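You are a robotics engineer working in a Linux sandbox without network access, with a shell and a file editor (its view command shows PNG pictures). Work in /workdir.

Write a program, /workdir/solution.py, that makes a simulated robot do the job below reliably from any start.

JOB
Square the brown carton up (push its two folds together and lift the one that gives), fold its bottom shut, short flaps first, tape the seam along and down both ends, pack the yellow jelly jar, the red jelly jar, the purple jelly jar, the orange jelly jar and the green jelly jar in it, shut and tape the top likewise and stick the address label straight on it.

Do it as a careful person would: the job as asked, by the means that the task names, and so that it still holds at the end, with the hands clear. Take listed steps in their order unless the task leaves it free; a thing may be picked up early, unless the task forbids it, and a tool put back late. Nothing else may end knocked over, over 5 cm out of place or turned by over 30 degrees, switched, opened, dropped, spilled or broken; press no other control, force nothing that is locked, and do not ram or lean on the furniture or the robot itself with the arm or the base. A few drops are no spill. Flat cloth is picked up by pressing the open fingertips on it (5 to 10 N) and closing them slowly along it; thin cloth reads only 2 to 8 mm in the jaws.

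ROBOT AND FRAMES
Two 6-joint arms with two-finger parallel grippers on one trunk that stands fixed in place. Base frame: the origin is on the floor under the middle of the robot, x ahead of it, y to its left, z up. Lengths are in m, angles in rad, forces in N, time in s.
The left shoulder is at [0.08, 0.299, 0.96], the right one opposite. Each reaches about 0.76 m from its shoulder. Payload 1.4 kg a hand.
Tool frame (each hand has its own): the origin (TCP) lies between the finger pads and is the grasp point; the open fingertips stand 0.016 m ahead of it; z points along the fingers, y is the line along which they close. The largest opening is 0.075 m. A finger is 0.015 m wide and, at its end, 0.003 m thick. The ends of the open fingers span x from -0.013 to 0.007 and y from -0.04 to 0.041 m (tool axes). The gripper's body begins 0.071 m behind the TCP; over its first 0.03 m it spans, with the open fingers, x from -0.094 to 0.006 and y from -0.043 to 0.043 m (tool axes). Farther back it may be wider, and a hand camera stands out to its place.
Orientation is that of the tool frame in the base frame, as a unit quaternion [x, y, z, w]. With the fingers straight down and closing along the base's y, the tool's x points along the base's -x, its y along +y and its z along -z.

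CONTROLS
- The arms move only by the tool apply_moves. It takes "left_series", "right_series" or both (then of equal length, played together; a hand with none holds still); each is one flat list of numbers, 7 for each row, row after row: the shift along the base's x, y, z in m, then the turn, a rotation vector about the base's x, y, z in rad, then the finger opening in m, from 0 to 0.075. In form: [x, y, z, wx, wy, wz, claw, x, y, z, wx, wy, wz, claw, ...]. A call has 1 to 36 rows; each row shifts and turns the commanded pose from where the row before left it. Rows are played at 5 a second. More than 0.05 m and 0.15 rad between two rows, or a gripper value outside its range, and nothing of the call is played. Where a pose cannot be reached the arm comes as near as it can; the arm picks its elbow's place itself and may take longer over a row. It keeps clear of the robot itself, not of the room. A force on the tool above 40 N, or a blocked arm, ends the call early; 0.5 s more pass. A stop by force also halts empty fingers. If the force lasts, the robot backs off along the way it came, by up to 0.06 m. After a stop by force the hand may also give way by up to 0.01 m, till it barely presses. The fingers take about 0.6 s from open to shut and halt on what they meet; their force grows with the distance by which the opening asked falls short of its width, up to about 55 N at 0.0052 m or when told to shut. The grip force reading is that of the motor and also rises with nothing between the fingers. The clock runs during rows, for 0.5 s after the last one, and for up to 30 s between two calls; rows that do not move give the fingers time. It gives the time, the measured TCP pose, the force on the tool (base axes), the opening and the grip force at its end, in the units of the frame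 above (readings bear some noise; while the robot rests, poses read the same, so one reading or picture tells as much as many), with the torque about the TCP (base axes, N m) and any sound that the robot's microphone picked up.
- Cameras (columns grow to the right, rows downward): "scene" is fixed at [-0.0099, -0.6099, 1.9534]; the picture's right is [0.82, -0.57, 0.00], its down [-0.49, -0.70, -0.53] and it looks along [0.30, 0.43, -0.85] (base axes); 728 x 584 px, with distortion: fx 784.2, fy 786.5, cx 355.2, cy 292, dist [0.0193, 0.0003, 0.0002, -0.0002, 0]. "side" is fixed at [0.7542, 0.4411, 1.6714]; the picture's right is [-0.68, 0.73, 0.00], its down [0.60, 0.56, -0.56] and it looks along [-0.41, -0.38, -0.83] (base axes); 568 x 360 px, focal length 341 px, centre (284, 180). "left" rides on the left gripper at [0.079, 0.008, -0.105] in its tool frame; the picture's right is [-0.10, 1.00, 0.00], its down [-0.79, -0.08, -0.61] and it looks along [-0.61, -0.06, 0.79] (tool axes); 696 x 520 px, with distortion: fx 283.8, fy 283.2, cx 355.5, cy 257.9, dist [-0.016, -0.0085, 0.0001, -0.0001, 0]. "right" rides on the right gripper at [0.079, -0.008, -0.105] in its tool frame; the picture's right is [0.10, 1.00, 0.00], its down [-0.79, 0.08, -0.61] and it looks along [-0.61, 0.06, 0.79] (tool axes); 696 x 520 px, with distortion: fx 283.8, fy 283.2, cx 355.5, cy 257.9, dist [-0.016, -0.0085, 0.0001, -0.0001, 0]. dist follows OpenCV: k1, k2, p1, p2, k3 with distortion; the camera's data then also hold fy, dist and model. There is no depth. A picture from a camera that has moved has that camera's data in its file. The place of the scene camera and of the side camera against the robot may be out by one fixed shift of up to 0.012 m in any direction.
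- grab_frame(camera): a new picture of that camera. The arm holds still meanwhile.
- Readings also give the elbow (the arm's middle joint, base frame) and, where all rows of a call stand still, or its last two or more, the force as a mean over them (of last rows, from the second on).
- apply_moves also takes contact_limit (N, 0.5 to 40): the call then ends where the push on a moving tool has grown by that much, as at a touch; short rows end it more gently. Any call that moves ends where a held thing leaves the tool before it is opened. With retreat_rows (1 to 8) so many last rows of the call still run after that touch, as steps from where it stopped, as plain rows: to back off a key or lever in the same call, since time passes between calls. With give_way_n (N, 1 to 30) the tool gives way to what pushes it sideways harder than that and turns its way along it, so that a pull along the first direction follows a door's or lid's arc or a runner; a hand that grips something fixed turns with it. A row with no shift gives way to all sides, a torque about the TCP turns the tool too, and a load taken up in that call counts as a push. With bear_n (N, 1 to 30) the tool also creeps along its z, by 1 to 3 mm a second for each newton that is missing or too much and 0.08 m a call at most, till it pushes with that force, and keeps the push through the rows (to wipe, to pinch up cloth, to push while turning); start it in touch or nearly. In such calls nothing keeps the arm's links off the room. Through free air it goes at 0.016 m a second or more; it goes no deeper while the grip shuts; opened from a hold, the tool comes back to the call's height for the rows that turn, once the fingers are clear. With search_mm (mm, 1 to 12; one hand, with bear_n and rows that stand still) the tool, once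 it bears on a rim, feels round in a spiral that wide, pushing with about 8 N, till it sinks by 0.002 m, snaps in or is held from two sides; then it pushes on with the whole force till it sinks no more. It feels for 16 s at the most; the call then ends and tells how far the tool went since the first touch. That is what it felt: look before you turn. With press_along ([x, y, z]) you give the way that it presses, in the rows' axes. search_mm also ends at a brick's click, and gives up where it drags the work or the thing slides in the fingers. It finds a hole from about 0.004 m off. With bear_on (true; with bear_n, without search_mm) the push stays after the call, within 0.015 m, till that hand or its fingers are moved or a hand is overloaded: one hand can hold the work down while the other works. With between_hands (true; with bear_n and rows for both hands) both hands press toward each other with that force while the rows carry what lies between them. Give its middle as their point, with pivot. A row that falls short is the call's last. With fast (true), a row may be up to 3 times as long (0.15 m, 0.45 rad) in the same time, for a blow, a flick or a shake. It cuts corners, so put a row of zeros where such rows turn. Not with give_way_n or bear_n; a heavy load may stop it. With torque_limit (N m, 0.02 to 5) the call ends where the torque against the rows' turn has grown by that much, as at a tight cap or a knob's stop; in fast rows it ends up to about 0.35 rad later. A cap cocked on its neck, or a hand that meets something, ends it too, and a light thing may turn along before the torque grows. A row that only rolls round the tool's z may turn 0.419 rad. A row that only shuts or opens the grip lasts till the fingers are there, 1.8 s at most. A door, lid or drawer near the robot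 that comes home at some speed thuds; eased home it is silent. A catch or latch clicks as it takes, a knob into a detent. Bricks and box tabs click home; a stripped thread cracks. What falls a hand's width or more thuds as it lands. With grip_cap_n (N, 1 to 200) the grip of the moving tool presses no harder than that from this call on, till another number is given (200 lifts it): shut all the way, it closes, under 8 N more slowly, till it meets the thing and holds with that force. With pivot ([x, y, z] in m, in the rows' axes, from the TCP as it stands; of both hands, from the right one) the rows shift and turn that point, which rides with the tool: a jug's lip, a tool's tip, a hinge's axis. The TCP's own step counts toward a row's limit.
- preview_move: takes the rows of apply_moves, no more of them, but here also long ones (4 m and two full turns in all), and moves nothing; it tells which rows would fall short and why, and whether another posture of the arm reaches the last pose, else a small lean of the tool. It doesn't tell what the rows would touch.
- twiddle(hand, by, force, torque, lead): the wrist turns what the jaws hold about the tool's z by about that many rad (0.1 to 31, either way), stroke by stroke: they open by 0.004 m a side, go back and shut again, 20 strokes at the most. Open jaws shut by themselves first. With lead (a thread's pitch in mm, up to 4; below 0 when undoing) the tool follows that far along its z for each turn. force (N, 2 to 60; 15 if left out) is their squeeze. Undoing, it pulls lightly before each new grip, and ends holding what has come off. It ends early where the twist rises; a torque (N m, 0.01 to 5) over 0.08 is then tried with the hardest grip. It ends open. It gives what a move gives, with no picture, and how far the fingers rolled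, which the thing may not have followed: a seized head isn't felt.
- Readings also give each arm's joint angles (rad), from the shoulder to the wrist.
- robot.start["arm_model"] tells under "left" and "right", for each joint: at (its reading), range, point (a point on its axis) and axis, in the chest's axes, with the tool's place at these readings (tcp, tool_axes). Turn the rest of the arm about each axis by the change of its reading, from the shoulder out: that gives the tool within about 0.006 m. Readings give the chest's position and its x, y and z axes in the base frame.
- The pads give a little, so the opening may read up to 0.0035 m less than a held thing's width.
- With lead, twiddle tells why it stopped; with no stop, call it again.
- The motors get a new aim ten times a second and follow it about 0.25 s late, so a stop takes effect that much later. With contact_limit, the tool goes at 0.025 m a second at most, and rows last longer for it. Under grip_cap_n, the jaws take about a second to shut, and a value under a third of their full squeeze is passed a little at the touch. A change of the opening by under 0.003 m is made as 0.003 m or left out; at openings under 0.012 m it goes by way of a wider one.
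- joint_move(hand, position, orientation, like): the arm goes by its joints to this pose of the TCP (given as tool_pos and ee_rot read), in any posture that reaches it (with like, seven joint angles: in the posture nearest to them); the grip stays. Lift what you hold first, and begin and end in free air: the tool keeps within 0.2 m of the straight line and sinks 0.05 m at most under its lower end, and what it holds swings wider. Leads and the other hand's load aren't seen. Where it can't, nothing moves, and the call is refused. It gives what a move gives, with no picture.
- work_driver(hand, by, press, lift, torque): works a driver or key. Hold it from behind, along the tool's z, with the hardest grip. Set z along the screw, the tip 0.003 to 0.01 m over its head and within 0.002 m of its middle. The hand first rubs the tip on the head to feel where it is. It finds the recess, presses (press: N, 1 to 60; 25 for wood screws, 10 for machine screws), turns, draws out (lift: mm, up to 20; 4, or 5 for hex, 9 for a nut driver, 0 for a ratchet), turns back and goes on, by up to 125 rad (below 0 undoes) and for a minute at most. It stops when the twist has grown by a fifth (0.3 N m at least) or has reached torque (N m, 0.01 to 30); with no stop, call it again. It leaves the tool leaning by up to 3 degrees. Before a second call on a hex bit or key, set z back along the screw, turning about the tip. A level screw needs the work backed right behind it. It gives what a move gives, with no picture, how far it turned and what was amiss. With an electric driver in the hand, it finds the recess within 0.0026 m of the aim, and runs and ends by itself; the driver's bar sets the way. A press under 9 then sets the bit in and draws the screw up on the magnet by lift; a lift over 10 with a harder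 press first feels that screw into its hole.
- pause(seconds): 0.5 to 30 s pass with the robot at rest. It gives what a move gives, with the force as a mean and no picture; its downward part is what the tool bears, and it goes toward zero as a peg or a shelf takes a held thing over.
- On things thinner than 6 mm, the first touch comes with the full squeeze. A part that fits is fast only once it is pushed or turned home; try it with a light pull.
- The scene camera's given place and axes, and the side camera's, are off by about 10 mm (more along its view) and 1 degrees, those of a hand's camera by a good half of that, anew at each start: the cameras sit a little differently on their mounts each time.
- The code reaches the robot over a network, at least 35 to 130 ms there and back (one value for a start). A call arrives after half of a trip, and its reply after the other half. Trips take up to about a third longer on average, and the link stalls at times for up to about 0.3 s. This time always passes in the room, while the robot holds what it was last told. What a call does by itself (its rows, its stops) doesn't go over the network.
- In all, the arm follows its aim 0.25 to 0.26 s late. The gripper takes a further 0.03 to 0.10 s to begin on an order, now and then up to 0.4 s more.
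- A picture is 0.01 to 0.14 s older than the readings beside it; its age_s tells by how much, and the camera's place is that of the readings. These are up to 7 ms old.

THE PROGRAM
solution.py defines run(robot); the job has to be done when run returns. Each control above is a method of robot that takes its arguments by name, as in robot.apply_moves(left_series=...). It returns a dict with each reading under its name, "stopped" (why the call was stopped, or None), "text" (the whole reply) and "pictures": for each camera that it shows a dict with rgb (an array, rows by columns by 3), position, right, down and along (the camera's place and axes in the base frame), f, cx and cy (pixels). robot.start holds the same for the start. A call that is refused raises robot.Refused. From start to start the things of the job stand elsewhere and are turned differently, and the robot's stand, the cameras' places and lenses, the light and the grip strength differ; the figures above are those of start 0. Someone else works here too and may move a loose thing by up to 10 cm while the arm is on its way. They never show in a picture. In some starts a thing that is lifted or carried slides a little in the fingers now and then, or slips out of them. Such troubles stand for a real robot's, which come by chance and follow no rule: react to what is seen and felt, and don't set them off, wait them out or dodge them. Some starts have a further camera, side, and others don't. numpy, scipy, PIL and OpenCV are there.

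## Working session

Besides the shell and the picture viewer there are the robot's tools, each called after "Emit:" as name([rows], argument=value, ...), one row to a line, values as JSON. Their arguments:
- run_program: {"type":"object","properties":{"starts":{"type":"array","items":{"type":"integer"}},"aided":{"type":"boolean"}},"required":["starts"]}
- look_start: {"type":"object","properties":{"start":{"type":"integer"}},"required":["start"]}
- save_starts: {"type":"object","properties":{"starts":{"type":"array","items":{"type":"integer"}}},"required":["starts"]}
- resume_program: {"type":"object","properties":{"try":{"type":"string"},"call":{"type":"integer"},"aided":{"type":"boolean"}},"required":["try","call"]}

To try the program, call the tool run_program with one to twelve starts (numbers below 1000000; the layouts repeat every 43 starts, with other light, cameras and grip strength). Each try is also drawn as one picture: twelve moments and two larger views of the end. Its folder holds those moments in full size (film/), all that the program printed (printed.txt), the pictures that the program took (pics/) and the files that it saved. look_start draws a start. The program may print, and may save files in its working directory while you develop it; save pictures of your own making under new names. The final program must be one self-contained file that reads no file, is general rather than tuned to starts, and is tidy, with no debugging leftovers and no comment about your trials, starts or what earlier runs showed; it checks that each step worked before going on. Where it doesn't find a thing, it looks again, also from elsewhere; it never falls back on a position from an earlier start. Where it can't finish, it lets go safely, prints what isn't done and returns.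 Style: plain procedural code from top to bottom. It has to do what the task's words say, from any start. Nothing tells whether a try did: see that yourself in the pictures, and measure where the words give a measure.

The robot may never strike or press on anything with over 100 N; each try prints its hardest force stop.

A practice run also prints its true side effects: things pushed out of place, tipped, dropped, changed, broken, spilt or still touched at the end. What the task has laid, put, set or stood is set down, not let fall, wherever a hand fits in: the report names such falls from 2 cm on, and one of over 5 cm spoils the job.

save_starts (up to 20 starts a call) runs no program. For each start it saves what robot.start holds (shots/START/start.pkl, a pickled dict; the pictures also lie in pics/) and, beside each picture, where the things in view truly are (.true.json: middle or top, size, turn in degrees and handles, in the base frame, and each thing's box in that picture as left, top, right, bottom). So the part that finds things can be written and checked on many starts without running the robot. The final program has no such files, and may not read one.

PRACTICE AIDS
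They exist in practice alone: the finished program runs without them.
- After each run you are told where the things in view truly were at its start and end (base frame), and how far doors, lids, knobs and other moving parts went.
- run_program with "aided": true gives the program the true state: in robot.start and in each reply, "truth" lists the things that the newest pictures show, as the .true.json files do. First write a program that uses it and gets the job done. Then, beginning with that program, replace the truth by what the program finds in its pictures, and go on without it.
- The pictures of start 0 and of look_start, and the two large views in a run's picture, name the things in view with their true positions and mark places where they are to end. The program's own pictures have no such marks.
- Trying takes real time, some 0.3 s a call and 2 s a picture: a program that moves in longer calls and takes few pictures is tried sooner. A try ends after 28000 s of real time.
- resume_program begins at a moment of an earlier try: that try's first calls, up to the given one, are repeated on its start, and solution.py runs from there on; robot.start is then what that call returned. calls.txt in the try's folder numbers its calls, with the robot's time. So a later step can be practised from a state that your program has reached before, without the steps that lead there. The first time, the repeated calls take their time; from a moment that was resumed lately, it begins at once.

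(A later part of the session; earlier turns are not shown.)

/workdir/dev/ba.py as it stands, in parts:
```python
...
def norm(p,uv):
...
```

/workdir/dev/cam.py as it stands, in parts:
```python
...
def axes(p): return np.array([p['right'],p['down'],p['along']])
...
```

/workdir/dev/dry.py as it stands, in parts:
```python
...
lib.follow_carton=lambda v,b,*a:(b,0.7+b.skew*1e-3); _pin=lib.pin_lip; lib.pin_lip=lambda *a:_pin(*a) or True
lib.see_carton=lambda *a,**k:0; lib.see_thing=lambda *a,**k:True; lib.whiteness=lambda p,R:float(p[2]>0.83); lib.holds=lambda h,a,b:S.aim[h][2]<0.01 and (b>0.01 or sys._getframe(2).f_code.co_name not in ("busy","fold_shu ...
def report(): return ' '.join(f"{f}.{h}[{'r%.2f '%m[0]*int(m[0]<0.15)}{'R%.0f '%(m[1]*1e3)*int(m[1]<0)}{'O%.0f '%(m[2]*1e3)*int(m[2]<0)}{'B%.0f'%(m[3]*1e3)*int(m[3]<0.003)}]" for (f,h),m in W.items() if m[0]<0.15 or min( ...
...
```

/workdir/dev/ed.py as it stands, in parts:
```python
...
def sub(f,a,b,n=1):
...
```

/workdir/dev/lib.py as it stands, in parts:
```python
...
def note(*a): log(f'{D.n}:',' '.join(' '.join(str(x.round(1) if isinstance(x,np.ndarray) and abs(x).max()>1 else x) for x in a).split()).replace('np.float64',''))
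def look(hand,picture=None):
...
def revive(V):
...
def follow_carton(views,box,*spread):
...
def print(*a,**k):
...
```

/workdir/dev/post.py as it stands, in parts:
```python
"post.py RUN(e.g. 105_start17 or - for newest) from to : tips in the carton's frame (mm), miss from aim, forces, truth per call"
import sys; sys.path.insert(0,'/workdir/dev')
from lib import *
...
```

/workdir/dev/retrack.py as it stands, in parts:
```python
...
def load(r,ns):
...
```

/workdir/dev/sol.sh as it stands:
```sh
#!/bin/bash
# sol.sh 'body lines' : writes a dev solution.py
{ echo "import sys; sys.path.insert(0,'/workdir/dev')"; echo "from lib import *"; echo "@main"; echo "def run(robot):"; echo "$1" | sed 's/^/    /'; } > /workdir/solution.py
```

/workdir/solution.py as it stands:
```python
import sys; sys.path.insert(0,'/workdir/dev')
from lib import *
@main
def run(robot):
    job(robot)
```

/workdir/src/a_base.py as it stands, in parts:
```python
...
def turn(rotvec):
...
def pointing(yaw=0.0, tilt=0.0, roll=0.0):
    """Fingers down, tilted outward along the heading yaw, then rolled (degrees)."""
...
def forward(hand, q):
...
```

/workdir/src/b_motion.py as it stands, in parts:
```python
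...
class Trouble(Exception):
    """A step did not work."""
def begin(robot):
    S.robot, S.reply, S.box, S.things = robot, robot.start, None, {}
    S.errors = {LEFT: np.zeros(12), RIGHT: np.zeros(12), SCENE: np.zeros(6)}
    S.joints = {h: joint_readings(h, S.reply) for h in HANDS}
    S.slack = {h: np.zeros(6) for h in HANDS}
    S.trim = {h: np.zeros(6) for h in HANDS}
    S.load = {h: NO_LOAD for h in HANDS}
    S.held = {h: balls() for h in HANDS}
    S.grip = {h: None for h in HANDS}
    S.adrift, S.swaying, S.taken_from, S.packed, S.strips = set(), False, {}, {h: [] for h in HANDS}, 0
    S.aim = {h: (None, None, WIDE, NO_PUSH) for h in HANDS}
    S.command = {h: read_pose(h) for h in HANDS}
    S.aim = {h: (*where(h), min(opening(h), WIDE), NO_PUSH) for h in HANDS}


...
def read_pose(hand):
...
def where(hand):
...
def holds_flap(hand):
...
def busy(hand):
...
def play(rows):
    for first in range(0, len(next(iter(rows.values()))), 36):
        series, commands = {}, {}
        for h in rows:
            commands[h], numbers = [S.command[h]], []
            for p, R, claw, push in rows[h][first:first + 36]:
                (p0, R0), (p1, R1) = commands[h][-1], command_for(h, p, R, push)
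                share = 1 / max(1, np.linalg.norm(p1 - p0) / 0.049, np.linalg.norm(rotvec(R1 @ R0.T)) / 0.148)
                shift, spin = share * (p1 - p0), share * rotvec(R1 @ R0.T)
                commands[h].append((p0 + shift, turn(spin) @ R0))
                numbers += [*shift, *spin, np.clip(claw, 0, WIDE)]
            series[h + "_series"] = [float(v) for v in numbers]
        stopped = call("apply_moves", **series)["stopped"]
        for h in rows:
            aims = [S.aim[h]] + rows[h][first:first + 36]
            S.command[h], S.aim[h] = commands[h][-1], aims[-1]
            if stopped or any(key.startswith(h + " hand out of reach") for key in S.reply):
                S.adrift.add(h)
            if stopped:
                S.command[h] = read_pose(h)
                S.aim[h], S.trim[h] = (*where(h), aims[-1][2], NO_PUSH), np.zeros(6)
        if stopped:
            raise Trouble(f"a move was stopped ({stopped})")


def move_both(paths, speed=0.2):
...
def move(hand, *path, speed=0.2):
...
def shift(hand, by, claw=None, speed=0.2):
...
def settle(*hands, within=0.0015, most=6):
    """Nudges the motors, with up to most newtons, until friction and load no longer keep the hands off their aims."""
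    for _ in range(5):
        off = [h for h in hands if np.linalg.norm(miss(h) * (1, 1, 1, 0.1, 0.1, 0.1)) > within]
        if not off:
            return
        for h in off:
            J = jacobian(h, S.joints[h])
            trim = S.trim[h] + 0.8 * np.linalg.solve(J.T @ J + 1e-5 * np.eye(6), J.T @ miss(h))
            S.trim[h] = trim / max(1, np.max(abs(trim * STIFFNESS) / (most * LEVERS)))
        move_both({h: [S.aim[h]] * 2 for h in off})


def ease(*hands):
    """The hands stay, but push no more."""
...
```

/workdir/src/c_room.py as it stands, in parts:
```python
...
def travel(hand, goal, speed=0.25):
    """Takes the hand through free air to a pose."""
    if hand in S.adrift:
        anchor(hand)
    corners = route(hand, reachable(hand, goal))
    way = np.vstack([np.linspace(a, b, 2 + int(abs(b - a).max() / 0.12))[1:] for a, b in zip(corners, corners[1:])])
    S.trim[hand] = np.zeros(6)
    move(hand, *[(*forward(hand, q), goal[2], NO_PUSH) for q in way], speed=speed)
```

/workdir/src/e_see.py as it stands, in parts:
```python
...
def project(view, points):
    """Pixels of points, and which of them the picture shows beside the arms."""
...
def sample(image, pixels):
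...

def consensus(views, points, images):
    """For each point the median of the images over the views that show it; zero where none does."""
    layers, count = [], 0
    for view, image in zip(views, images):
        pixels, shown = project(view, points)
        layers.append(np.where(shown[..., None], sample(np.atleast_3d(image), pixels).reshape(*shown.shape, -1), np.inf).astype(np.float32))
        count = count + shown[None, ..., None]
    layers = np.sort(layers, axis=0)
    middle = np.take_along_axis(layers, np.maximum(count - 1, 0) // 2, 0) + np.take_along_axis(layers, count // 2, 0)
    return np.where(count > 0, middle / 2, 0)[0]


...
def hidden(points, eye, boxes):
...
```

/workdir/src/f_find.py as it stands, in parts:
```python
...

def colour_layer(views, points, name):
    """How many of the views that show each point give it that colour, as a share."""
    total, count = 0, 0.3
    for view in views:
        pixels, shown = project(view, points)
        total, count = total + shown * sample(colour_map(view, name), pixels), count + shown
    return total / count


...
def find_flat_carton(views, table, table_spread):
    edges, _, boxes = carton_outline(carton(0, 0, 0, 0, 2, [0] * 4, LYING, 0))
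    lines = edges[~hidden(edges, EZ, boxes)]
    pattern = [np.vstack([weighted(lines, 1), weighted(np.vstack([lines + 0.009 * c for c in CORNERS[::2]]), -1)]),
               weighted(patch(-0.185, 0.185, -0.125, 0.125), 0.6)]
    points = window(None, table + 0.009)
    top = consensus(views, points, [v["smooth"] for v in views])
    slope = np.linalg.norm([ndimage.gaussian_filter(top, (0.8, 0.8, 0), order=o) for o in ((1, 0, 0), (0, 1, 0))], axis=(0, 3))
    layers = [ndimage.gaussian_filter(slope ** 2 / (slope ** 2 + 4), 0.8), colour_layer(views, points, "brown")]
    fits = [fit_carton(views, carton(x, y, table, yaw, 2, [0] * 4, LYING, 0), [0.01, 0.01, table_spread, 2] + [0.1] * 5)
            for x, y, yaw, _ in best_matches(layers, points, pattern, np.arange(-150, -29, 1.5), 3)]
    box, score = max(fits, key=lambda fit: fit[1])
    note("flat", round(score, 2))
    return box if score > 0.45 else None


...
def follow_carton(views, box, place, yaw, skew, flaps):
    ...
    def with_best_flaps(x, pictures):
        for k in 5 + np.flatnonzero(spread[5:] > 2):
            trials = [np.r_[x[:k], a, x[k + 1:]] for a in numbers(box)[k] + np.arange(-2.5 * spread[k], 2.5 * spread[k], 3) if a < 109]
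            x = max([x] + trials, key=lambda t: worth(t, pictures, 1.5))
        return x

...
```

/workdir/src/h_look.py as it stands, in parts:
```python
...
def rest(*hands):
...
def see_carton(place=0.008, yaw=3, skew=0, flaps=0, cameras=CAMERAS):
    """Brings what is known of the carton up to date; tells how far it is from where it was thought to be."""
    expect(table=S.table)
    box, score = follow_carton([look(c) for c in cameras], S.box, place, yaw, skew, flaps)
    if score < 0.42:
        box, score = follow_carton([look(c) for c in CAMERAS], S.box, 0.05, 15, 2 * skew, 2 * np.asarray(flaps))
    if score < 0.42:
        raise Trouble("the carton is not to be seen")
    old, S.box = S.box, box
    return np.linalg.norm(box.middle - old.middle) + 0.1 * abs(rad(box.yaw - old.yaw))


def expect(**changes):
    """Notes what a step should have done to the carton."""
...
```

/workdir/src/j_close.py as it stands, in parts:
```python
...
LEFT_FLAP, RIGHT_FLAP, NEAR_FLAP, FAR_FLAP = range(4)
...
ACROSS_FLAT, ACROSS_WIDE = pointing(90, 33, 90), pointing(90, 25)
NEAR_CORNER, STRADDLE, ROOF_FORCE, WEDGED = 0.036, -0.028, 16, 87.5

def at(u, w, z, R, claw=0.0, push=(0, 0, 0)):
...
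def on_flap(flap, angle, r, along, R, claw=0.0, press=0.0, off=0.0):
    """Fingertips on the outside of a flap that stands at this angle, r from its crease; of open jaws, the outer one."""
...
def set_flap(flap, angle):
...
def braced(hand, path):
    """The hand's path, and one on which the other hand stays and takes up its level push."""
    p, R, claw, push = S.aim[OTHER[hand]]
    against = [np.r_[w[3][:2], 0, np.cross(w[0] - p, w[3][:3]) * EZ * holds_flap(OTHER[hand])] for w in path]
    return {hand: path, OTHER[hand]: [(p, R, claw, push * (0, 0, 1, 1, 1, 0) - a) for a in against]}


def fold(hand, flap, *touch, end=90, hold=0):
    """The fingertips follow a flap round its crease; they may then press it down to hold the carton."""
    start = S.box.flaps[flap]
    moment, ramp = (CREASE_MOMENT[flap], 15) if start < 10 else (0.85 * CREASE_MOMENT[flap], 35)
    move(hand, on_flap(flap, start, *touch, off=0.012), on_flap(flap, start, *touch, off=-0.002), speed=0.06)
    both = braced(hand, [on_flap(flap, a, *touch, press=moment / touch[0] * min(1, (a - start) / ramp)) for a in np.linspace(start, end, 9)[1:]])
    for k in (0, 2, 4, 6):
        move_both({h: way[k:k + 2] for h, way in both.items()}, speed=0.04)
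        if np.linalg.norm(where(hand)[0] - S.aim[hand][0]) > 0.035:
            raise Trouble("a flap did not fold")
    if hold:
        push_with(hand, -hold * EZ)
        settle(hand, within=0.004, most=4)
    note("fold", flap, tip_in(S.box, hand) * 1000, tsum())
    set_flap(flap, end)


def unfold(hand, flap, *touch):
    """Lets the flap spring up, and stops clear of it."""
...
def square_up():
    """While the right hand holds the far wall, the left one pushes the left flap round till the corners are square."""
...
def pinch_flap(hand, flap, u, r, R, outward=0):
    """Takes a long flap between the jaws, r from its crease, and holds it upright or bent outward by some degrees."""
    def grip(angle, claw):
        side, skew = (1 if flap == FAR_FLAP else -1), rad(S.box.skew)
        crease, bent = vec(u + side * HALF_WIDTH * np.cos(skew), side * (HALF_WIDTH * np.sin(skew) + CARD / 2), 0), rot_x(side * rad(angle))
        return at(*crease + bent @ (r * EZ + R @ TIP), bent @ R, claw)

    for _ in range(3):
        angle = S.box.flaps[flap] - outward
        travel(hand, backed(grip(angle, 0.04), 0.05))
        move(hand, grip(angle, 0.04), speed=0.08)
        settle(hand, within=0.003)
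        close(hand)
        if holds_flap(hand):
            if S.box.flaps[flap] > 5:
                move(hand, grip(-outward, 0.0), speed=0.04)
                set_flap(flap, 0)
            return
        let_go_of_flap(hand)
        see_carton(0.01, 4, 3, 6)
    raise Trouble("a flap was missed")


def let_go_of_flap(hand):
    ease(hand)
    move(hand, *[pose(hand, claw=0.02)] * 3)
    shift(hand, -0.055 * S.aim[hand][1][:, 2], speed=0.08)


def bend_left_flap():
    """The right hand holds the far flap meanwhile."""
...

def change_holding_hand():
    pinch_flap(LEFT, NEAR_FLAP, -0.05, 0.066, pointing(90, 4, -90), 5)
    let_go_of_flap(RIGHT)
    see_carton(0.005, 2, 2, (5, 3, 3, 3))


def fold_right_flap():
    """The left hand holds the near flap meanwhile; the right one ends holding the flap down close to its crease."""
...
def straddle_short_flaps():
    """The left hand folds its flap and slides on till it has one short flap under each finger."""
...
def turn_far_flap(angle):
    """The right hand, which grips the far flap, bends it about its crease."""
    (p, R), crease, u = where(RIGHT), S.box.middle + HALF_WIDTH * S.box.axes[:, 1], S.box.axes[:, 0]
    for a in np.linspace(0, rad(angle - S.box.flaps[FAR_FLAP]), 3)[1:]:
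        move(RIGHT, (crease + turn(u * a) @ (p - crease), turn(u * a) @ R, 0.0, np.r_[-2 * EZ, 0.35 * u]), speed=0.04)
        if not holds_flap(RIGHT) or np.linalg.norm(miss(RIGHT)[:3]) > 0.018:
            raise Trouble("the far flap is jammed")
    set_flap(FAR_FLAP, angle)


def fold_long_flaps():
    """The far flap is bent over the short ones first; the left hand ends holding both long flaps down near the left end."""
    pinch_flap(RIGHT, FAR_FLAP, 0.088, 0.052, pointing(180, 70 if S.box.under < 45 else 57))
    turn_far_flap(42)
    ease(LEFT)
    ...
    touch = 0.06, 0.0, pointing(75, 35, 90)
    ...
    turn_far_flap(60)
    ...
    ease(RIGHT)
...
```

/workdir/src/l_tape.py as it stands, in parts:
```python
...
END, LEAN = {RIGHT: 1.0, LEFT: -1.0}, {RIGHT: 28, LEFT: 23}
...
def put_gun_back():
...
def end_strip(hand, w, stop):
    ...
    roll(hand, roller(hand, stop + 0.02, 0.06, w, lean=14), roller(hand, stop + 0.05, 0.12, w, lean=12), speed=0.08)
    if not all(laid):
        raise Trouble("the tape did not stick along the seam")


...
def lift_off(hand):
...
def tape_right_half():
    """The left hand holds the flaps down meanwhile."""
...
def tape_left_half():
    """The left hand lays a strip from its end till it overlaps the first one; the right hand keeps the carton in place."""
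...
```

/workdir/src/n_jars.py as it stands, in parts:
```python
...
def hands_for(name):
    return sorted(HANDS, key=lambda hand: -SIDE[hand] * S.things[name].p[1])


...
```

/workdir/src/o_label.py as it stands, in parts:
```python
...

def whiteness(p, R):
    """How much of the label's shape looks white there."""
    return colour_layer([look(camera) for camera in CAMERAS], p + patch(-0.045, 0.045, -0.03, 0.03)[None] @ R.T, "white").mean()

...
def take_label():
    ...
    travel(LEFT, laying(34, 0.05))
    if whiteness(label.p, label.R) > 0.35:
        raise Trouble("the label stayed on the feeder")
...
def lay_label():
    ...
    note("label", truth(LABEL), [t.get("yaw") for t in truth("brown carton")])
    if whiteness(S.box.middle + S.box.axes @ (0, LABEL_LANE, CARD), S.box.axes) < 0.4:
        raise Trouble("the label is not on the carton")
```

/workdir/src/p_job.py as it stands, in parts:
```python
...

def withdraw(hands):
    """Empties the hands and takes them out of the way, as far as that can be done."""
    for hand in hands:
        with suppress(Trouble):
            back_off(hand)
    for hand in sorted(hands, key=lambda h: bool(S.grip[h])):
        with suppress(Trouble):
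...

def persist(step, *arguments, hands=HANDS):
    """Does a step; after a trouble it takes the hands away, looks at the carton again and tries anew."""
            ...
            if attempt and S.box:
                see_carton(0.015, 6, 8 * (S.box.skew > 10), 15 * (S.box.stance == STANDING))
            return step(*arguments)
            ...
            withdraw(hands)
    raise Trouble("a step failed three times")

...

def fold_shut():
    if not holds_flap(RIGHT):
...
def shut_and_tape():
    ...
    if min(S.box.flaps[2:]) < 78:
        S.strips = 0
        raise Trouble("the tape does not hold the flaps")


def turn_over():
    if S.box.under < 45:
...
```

View /workdir/v/m.png

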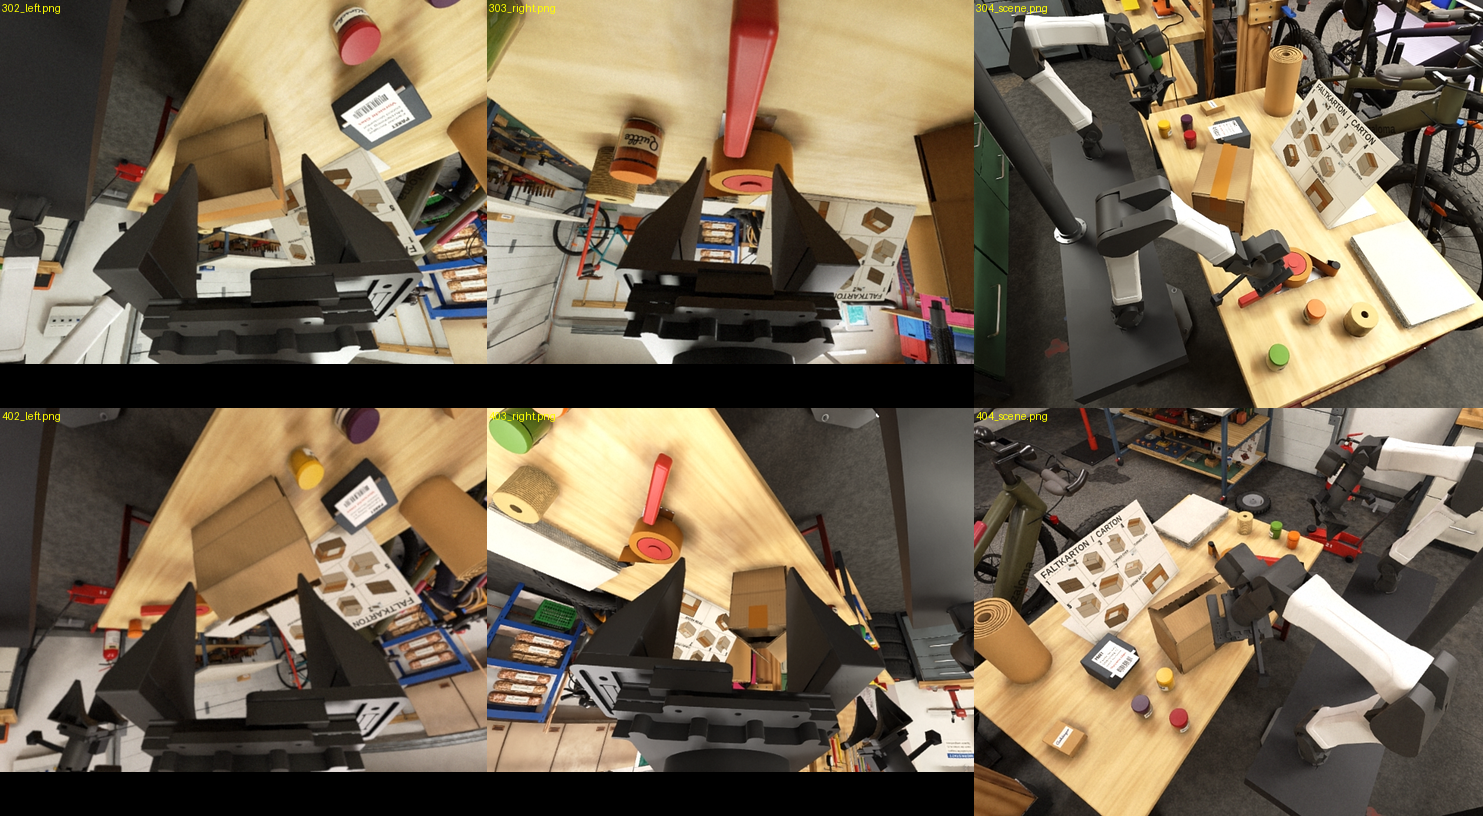

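```bash
cd /workdir; cat dev/ed.py; cat > /tmp/e1.py <<'E'
import sys; sys.path.insert(0,'/workdir/dev')
from ed import *
sub('b_motion','''            if stopped or any(key.startswith(h + " hand out of reach") for key in S.reply):
                S.adrift.add(h)
            if stopped:
                S.command[h] = read_pose(h)
                S.aim[h], S.trim[h] = (*where(h), aims[-1][2], NO_PUSH), np.zeros(6)
        if stopped:
''','''            if any(key.startswith(h + " hand out of reach") for key in S.reply):
                S.adrift.add(h)
        if stopped:
            for h in HANDS:
                S.adrift.add(h)
                S.command[h], S.aim[h], S.trim[h] = read_pose(h), (*where(h), S.aim[h][2], NO_PUSH), np.zeros(6)
''')
sub('b_motion','''            aims = [S.aim[h]] + rows[h][first:first + 36]
            S.command[h], S.aim[h] = commands[h][-1], aims[-1]
''','''            S.command[h], S.aim[h] = commands[h][-1], rows[h][:first + 36][-1]
''')
sub('c_room','''    move(hand, *[(*forward(hand, q), goal[2], NO_PUSH) for q in way], speed=speed)''',
'''    claws = np.where(np.arange(len(way)) < len(way) // 2, max(goal[2], S.aim[hand][2]), goal[2])
    move(hand, *[(*forward(hand, q), claw, NO_PUSH) for q, claw in zip(way, claws)], speed=speed)''')
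sub('e_see','''    layers, count = [], 0
    for view, image in zip(views, images):
        pixels, shown = project(view, points)
        layers.append(np.where(shown[..., None], sample(np.atleast_3d(image), pixels).reshape(*shown.shape, -1), np.inf).astype(np.float32))
        count = count + shown[None, ..., None]
    layers = np.sort(layers, axis=0)
''','''    layers, count = np.zeros((len(views), *points.shape), np.float32), 0
    for view, layer in zip(views, layers):
        pixels, shown = project(view, points)
        layer[:] = np.where(shown[..., None], sample(view["smooth"], pixels), np.inf)
        count = count + shown[None, ..., None]
    layers.sort(axis=0)
''')
sub('e_see','def consensus(views, points, images):\n    """For each point the median of the images over','def consensus(views, points):\n    """For each point the median colour over')
sub('f_find','consensus(views, points, [v["smooth"] for v in views])','consensus(views, points)')
sub('f_find','if a < 109]','if -20 < a < 109]')
sub('j_close','''    p, R, claw, push = S.aim[OTHER[hand]]
    against''','''    p, R, claw, push = S.aim[OTHER[hand]]
    if not busy(OTHER[hand]):
        return {hand: path}
    against''')
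sub('j_close','def fold(hand, flap, *touch, end=90, hold=0):','def fold(hand, flap, *touch, end=90, hold=0, halfway=None):')
sub('j_close','''    both = braced(hand, [on_flap(flap, a, *touch, press=moment / touch[0] * min(1, (a - start) / ramp)) for a in np.linspace(start, end, 9)[1:]])
    for k in (0, 2, 4, 6):
        move_both({h: way[k:k + 2] for h, way in both.items()}, speed=0.04)
''','''    way = [on_flap(flap, a, *touch, press=moment / touch[0] * np.clip((a - start) / ramp, 0, 1)) for a in np.linspace(start, end, 9)[1:]]
    for k in (0, 2, 4, 6):
        if halfway and k == 4:
            halfway()
        move_both(braced(hand, way[k:k + 2]), speed=0.04)
''')
sub('j_close','''            if S.box.flaps[flap] > 5:
                move(hand, grip(-outward, 0.0), speed=0.04)
                set_flap(flap, 0)
''','')
sub('j_close','holds it upright or bent outward by some degrees','holds it as it stands or some degrees farther out')
sub('j_close','shift(hand, -0.055 * S.aim','shift(hand, -0.07 * S.aim')
sub('j_close','''def change_holding_hand():
    pinch_flap(LEFT, NEAR_FLAP, -0.05, 0.066, pointing(90, 4, -90), 5)
''','''def hold_near_flap():
    pinch_flap(LEFT, NEAR_FLAP, -0.05, 0.066, pointing(90, 4, -90), 5)


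def change_holding_hand():
    hold_near_flap()
''')
sub('j_close','''    for a in np.linspace(0, rad(angle - S.box.flaps[FAR_FLAP]), 3)[1:]:
        move(RIGHT, (crease + turn(u * a) @ (p - crease), turn(u * a) @ R, 0.0, np.r_[-2 * EZ, 0.35 * u]), speed=0.04)
''','''    push, by = S.aim[RIGHT][3] * (1, 1, 0, 0, 0, 1) + np.r_[-2 * EZ, 0.35 * u], angle - S.box.flaps[FAR_FLAP]
    for a in np.linspace(0, rad(by), 2 + int(abs(by) / 22))[1:]:
        move(RIGHT, (crease + turn(u * a) @ (p - crease), turn(u * a) @ R, 0.0, push), speed=0.04)
''')
s=open('/workdir/src/j_close.py').read()
s=s[:s.index('def fold_long_flaps')]+'''def fold_near_flap(halfway=None):
    travel(LEFT, on_flap(NEAR_FLAP, S.box.flaps[NEAR_FLAP], *NEAR_TOUCH, off=0.025))
    fold(LEFT, NEAR_FLAP, *NEAR_TOUCH, hold=15, halfway=halfway)


def bend_long_flaps():
    """The far flap keeps the short ones down till the near one is over them, and then makes way for it."""
    pinch_flap(RIGHT, FAR_FLAP, 0.088, 0.052, pointing(180, 70 if S.box.under < 45 else 57))
    turn_far_flap(56)
    ease(LEFT)
    move(LEFT, *[at(0, STRADDLE - w, z, ACROSS_WIDE, WIDE) for w, z in ((0, 0.01), (0.02, 0.05), (0.04, 0.1))], speed=0.06)
    fold_near_flap(lambda: turn_far_flap(42))
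    let_go_of_flap(RIGHT)
    expect(flaps=[90, 90, 90, 27])
    see_carton(0.005, 2, 0, (0, 0, 3, 6))


def shut_far_flap():
    touch = 0.058, 0.07, pointing(205, 50)
    travel(RIGHT, on_flap(FAR_FLAP, S.box.flaps[FAR_FLAP], *touch, off=0.025))
    fold(RIGHT, FAR_FLAP, *touch, hold=14)


def shut_near_flap():
    """The left hand ends holding both long flaps down near the left end, and the right one lets go."""
    touch = 0.056, -0.065, pointing(90, 8, -90), 0.036
    travel(LEFT, on_flap(NEAR_FLAP, S.box.flaps[NEAR_FLAP], *touch, off=0.025))
    see_carton(0.005, 2, 0, (0, 0, 6, 3))
    fold(LEFT, NEAR_FLAP, *touch, hold=ROOF_FORCE)
    ease(RIGHT)
    shift(RIGHT, S.box.axes @ (0.04, 0.02, 0.06), speed=0.06)
    see_carton(0.005, 2, 0, (0, 0, 3, 3))
    if min(S.box.flaps[2:]) < 75:
        raise Trouble("the long flaps are not down")
'''
open('/workdir/src/j_close.py','w').write(s)
sub('j_close','NEAR_CORNER, STRADDLE,','NEAR_TOUCH = 0.06, 0.0, pointing(75, 35, 90)\nNEAR_CORNER, STRADDLE,')
s=open('/workdir/src/p_job.py').read()
a,b=s.index('def fold_shut'),s.index('def turn_over')
s=s[:a]+'''def fold_short_flaps():
    if not holds_flap(RIGHT):
        pinch_flap(RIGHT, FAR_FLAP, 0.025, FLAP - 0.017, pointing(180, 40))
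    if S.box.skew < 80:
        square_up()
    else:
        travel(LEFT, on_flap(LEFT_FLAP, S.box.flaps[LEFT_FLAP], 0.06, HALF_WIDTH - NEAR_CORNER, ACROSS_FLAT, off=0.03))
        see_carton(0.005, 2)
    bend_left_flap()
    change_holding_hand()
    fold_right_flap()
    straddle_short_flaps()


def fold_shut():
    """Goes on from wherever the flaps stand."""
    if S.box.flaps[FAR_FLAP] < 20:
        fold_short_flaps()
        bend_long_flaps()
    elif S.box.flaps[NEAR_FLAP] < 40:
        hold_near_flap()
    shut_far_flap()
    if holds_flap(LEFT):
        let_go_of_flap(LEFT)
        fold_near_flap()
    if busy(LEFT):
        unfold(LEFT, NEAR_FLAP, *NEAR_TOUCH)
    shut_near_flap()


def shut_and_tape():
    if RIGHT in S.untaped:
        fold_shut()
        tape_right_half()
        S.untaped.remove(RIGHT)
        lift_off(LEFT)
        rest(LEFT)
    if LEFT in S.untaped:
        tape_left_half()
        S.untaped.remove(LEFT)
        lift_off(RIGHT)
        rest(RIGHT)
    if GUN not in S.things:
        put_gun_back()
    rest(RIGHT)
    see_carton(0.005, 2, 0, (0, 0, 8, 8))
    views = [look(camera) for camera in CAMERAS]
    S.untaped = {hand for hand in HANDS if min(S.box.flaps[2:]) < 78 or tape_missing(views, hand)}
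    if S.untaped:
        raise Trouble("the tape does not cover the seam")


'''+s[b:]
s=s.replace('    S.strips = 0\n','    S.untaped = set(HANDS)\n').replace('range(3):\n        try:','range(5):\n        try:').replace('three times','again and again').replace('15 * (S.box.stance','22 * (S.box.stance')
s=s.replace('def persist(step, *arguments, hands=HANDS):','def persist(step, *arguments):').replace('withdraw(hands)\n    raise','withdraw()\n    raise').replace('def withdraw(hands):','def withdraw():').replace('for hand in hands:','for hand in HANDS:').replace('sorted(hands, key','sorted(HANDS, key')
open('/workdir/src/p_job.py','w').write(s)
sub('b_motion','S.packed, S.strips = set(), False, {}, {h: [] for h in HANDS}, 0','S.packed, S.untaped = set(), False, {}, {h: [] for h in HANDS}, set(HANDS)')
sub('l_tape','if not all(laid):','if not any(laid):')
open('/workdir/src/l_tape.py','a').write('''

def tape_missing(views, hand):
    """Whether a place on this hand's half of the seam, or on its end wall, is seen to be no more vivid than the card beside it."""
    places = [(u, CARD + 0.001) for u in np.arange(0, 0.101, 0.02)] + [(HALF_LENGTH + CARD + 0.001, -z) for z in (0.012, 0.03)]
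    points = np.array([[(END[hand] * u, w, z) for w in (-0.045, -0.01, 0.01, 0.045)] for u, z in places]) @ S.box.axes.T + S.box.middle
    most = np.full(len(places), np.nan)
    for view in views:
        pixels, shown = project(view, points)
        shown &= ~hidden(points.reshape(-1, 3), view["place"], S.box.boxes).reshape(shown.shape)
        colours = sample(view["smooth"], pixels)
        vivid = 1 - colours.min(2) / (colours.max(2) + 1)
        clear = shown.all(1) & (np.linalg.norm(pixels[:, 0] - pixels[:, 3], axis=1) > 25)
        most = np.fmax(most, np.where(clear, vivid[:, 1:3].mean(1) - vivid[:, ::3].mean(1), np.nan))
    note("tape", hand, (most * 100).round())
    return (most < 0.05).any()
''')
E
python3 /tmp/e1.py; cat > /tmp/t.py <<'E'
import sys; sys.path.insert(0,'/workdir/dev')
from post import *
import lib
lib.note=lambda *a:print(*a,end=' ',flush=True)
def views_of(f):
    fs,box,spread,b,tr,t2=pickle.load(open(f,'rb')); V=[]
    for x in fs:
        v=pickle.load(open(x+'.pkl','rb')); v['rgb']=np.array(Image.open(x+'.png')); V.append(v)
    return revive(V),b
S.errors={h:np.zeros(12) for h in HANDS}
for f in ['123_start17/my/203','123_start17/my/257','123_start17/my/304','123_start17/my/372','123_start5/my/359']+[x[5:-10] for x in sorted(glob.glob('runs/12[02]_*/my/*track.pkl'))][-12:]:
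    V,S.box=views_of(f'runs/{f}_track.pkl'); print(f,end=' ',flush=True); [tape_missing(V,h) for h in HANDS]; print()
E
python3 /tmp/t.py
```

```text
import os; os.chdir('/workdir')
def sub(f,a,b,n=1):
    s=open(f).read(); assert s.count(a)==n,(f,a,s.count(a)); open(f,'w').write(s.replace(a,b))
def swap(f,first,nxt,new):
    "replace from `first` up to (not including) `nxt` (None: end of file)"
    s=open(f).read(); i=s.index(first); j=s.index(nxt,i+1) if nxt else len(s); open(f,'w').write(s[:i]+new+s[j:])
123_start17/my/203 Traceback (most recent call last):
  File "/tmp/e1.py", line 3, in <module>
    sub('b_motion','''            if stopped or any(key.startswith(h + " hand out of reach") for key in S.reply):
    ~~~^^^^^^^^^^^^^^^^^^^^^^^^^^^^^^^^^^^^^^^^^^^^^^^^^^^^^^^^^^^^^^^^^^^^^^^^^^^^^^^^^^^^^^^^^^^^^^^^^^^^^^^^^^
                    S.adrift.add(h)
                    ^^^^^^^^^^^^^^^
    ...<9 lines>...
                    S.command[h], S.aim[h], S.trim[h] = read_pose(h), (*where(h), S.aim[h][2], NO_PUSH), np.zeros(6)
                    ^^^^^^^^^^^^^^^^^^^^^^^^^^^^^^^^^^^^^^^^^^^^^^^^^^^^^^^^^^^^^^^^^^^^^^^^^^^^^^^^^^^^^^^^^^^^^^^^
    ''')
    ^^^^
  File "/workdir/dev/ed.py", line 3, in sub
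    s=open(f).read(); assert s.count(a)==n,(f,a,s.count(a)); open(f,'w').write(s.replace(a,b))
      ~~~~^^^
FileNotFoundError: [Errno 2] No such file or directory: 'b_motion'
Traceback (most recent call last):
  File "/tmp/t.py", line 12, in <module>
    V,S.box=views_of(f'runs/{f}_track.pkl'); print(f,end=' ',flush=True); [tape_missing(V,h) for h in HANDS]; print()
                                                                           ^^^^^^^^^^^^
NameError: name 'tape_missing' is not defined
```

```bash
cd /workdir; cp -r src /tmp/src_bak123; cat > dev/ed.py <<'E'
import os; os.chdir('/workdir')
def path(f): return f if '.' in f else f'src/{f}.py'
def sub(f,a,b,n=1):
    f=path(f); s=open(f).read(); assert s.count(a)==n,(f,a,s.count(a)); open(f,'w').write(s.replace(a,b))
def swap(f,first,nxt,new):
    "replace from `first` up to (not including) `nxt` (None: end of file)"
    f=path(f); s=open(f).read(); i=s.index(first); j=s.index(nxt,i+1) if nxt else len(s); open(f,'w').write(s[:i]+new+s[j:])
E
python3 /tmp/e1.py && python3 /tmp/t.py
```

```text
123_start17/my/203 tape left [nan nan nan nan nan nan nan nan] tape right [nan nan nan nan nan nan nan nan] 
123_start17/my/257 tape left [nan nan nan nan nan nan nan nan] tape right [nan nan nan nan nan nan nan nan] 
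123_start17/my/304 tape left [30. 29. 28. 28. 27. 27. nan nan] tape right [30. 30. 32. 33. 34. 35. nan nan] 
123_start17/my/372 tape left [30. 29. 28. 28. 27. 27. nan nan] tape right [30. 31. 32. 33. 34. 35. nan nan] 
123_start5/my/359 tape left [nan nan nan nan nan nan nan nan] tape right [nan nan nan nan nan nan nan nan] 
120_start17/my/455 tape left [nan 26.  8.  6. nan nan nan nan] tape right [nan nan nan nan nan nan nan  3.] 
120_start17/my/473 tape left [nan nan nan nan nan nan nan nan] tape right [nan nan nan nan nan nan -1.  1.] 
120_start17/my/501 tape left [nan nan nan nan nan nan nan nan] tape right [nan  7.  4.  8. 10. nan nan  3.] 
120_start17/my/518 tape left [nan nan nan nan nan nan  0. -0.] tape right [ nan  nan  nan  nan  nan -14.   4.   1.] 
120_start17/my/530 tape left [nan nan nan nan nan nan  0.  0.] tape right [nan nan nan nan nan nan  0. -0.] 
120_start17/my/546 tape left [nan nan nan nan nan nan  0.  1.] tape right [nan nan nan nan nan nan  2.  1.] 
120_start17/my/581 tape left [nan nan nan nan nan nan nan nan] tape right [nan nan nan nan nan nan nan nan] 
122_start17/my/623 tape left [nan nan nan nan nan nan 11. 10.] tape right [nan nan nan nan nan nan 16. 16.] 
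122_start17/my/631 tape left [nan nan nan nan nan nan nan nan] tape right [nan nan nan nan nan nan nan 19.] 
122_start17/my/639 tape left [nan nan nan nan nan nan nan nan] tape right [nan nan nan nan nan nan nan 23.] 
122_start17/my/660 tape left [nan nan nan nan nan nan nan nan] tape right [nan nan nan nan nan nan nan 23.] 
122_start17/my/681 tape left [nan nan nan nan nan nan nan nan] tape right [nan nan nan nan nan nan nan 23.] 
```

```bash
cd /workdir; cat > /tmp/e2.py <<'E'
import sys; sys.path.insert(0,'/workdir/dev')
from ed import *
sub('l_tape','def tape_missing(','''def look_at_top():
    """Pictures of the shut carton from above and from both sides."""
    rest(RIGHT)
    travel(LEFT, at(0, 0, 0.12, pointing(90, 15), WIDE))
    views = [look(LEFT)]
    rest(LEFT)
    see_carton(0.005, 2, 0, (0, 0, 8, 8))
    return views + S.views


def tape_missing(''')
sub('h_look','''    box, score = follow_carton([look(c) for c in cameras], S.box, place, yaw, skew, flaps)
    if score < 0.42:
        box, score = follow_carton([look(c) for c in CAMERAS], S.box,''','''    S.views = [look(c) for c in cameras]
    box, score = follow_carton(S.views, S.box, place, yaw, skew, flaps)
    if score < 0.42:
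        S.views = [look(c) for c in CAMERAS]
        box, score = follow_carton(S.views, S.box,''')
sub('p_job','''    rest(RIGHT)
    see_carton(0.005, 2, 0, (0, 0, 8, 8))
    views = [look(camera) for camera in CAMERAS]
''','''    views = look_at_top()
''')
sub('o_label','def whiteness(p, R):','def whiteness(views, p, R):')
sub('o_label','colour_layer([look(camera) for camera in CAMERAS], p','colour_layer(views, p')
sub('o_label','whiteness(label.p,','whiteness([look(camera) for camera in CAMERAS], label.p,')
sub('o_label','''    rest(RIGHT)
    see_carton(0.004, 1)
    note("label"''','''    views = look_at_top()
    note("label"''')
sub('o_label','whiteness(S.box.middle','whiteness(views[:1], S.box.middle')
sub('dev/dry.py','lib.whiteness=lambda p,R:','lib.tape_missing=lambda *a:False; lib.S.views=[]; lib.whiteness=lambda v,p,R:')
sub('dev/dry.py','not in ("busy","fold_shut") or S.box.under<45)','not in ("busy","fold_shut","fold_short_flaps") or S.box.under<45 and (h==RIGHT or S.box.flaps[2]<5))')
E
python3 /tmp/e2.py; dev/sol.sh "job(robot)"; time python3 dev/dry.py
```

```text
end 0 882
travel.l[r0.04 ] travel.r[r0.04 ] together.r[r0.08 ] stand_up.r[r0.10 ] fold.r[r0.15 ] close.l[O-17 B-15] let_go_of_flap.l[r0.10 ] close.r[r0.12 O-17 B-15] roll.r[O-5 ] roll.l[O-5 ] lift_off.l[r0.14 ] hand_over.l[O-17 ] hand_over.r[O-17 ] set_down.r[B-14] take_jar.l[r0.13 ] pack_jar.l[r0.04 ] set_down.l[B-14] take_jar.r[r0.04 ] pack_jar.r[r0.04 ] take_label.l[B-3]
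real	1m37.379s
user	1m32.045s
sys	0m1.858s
```

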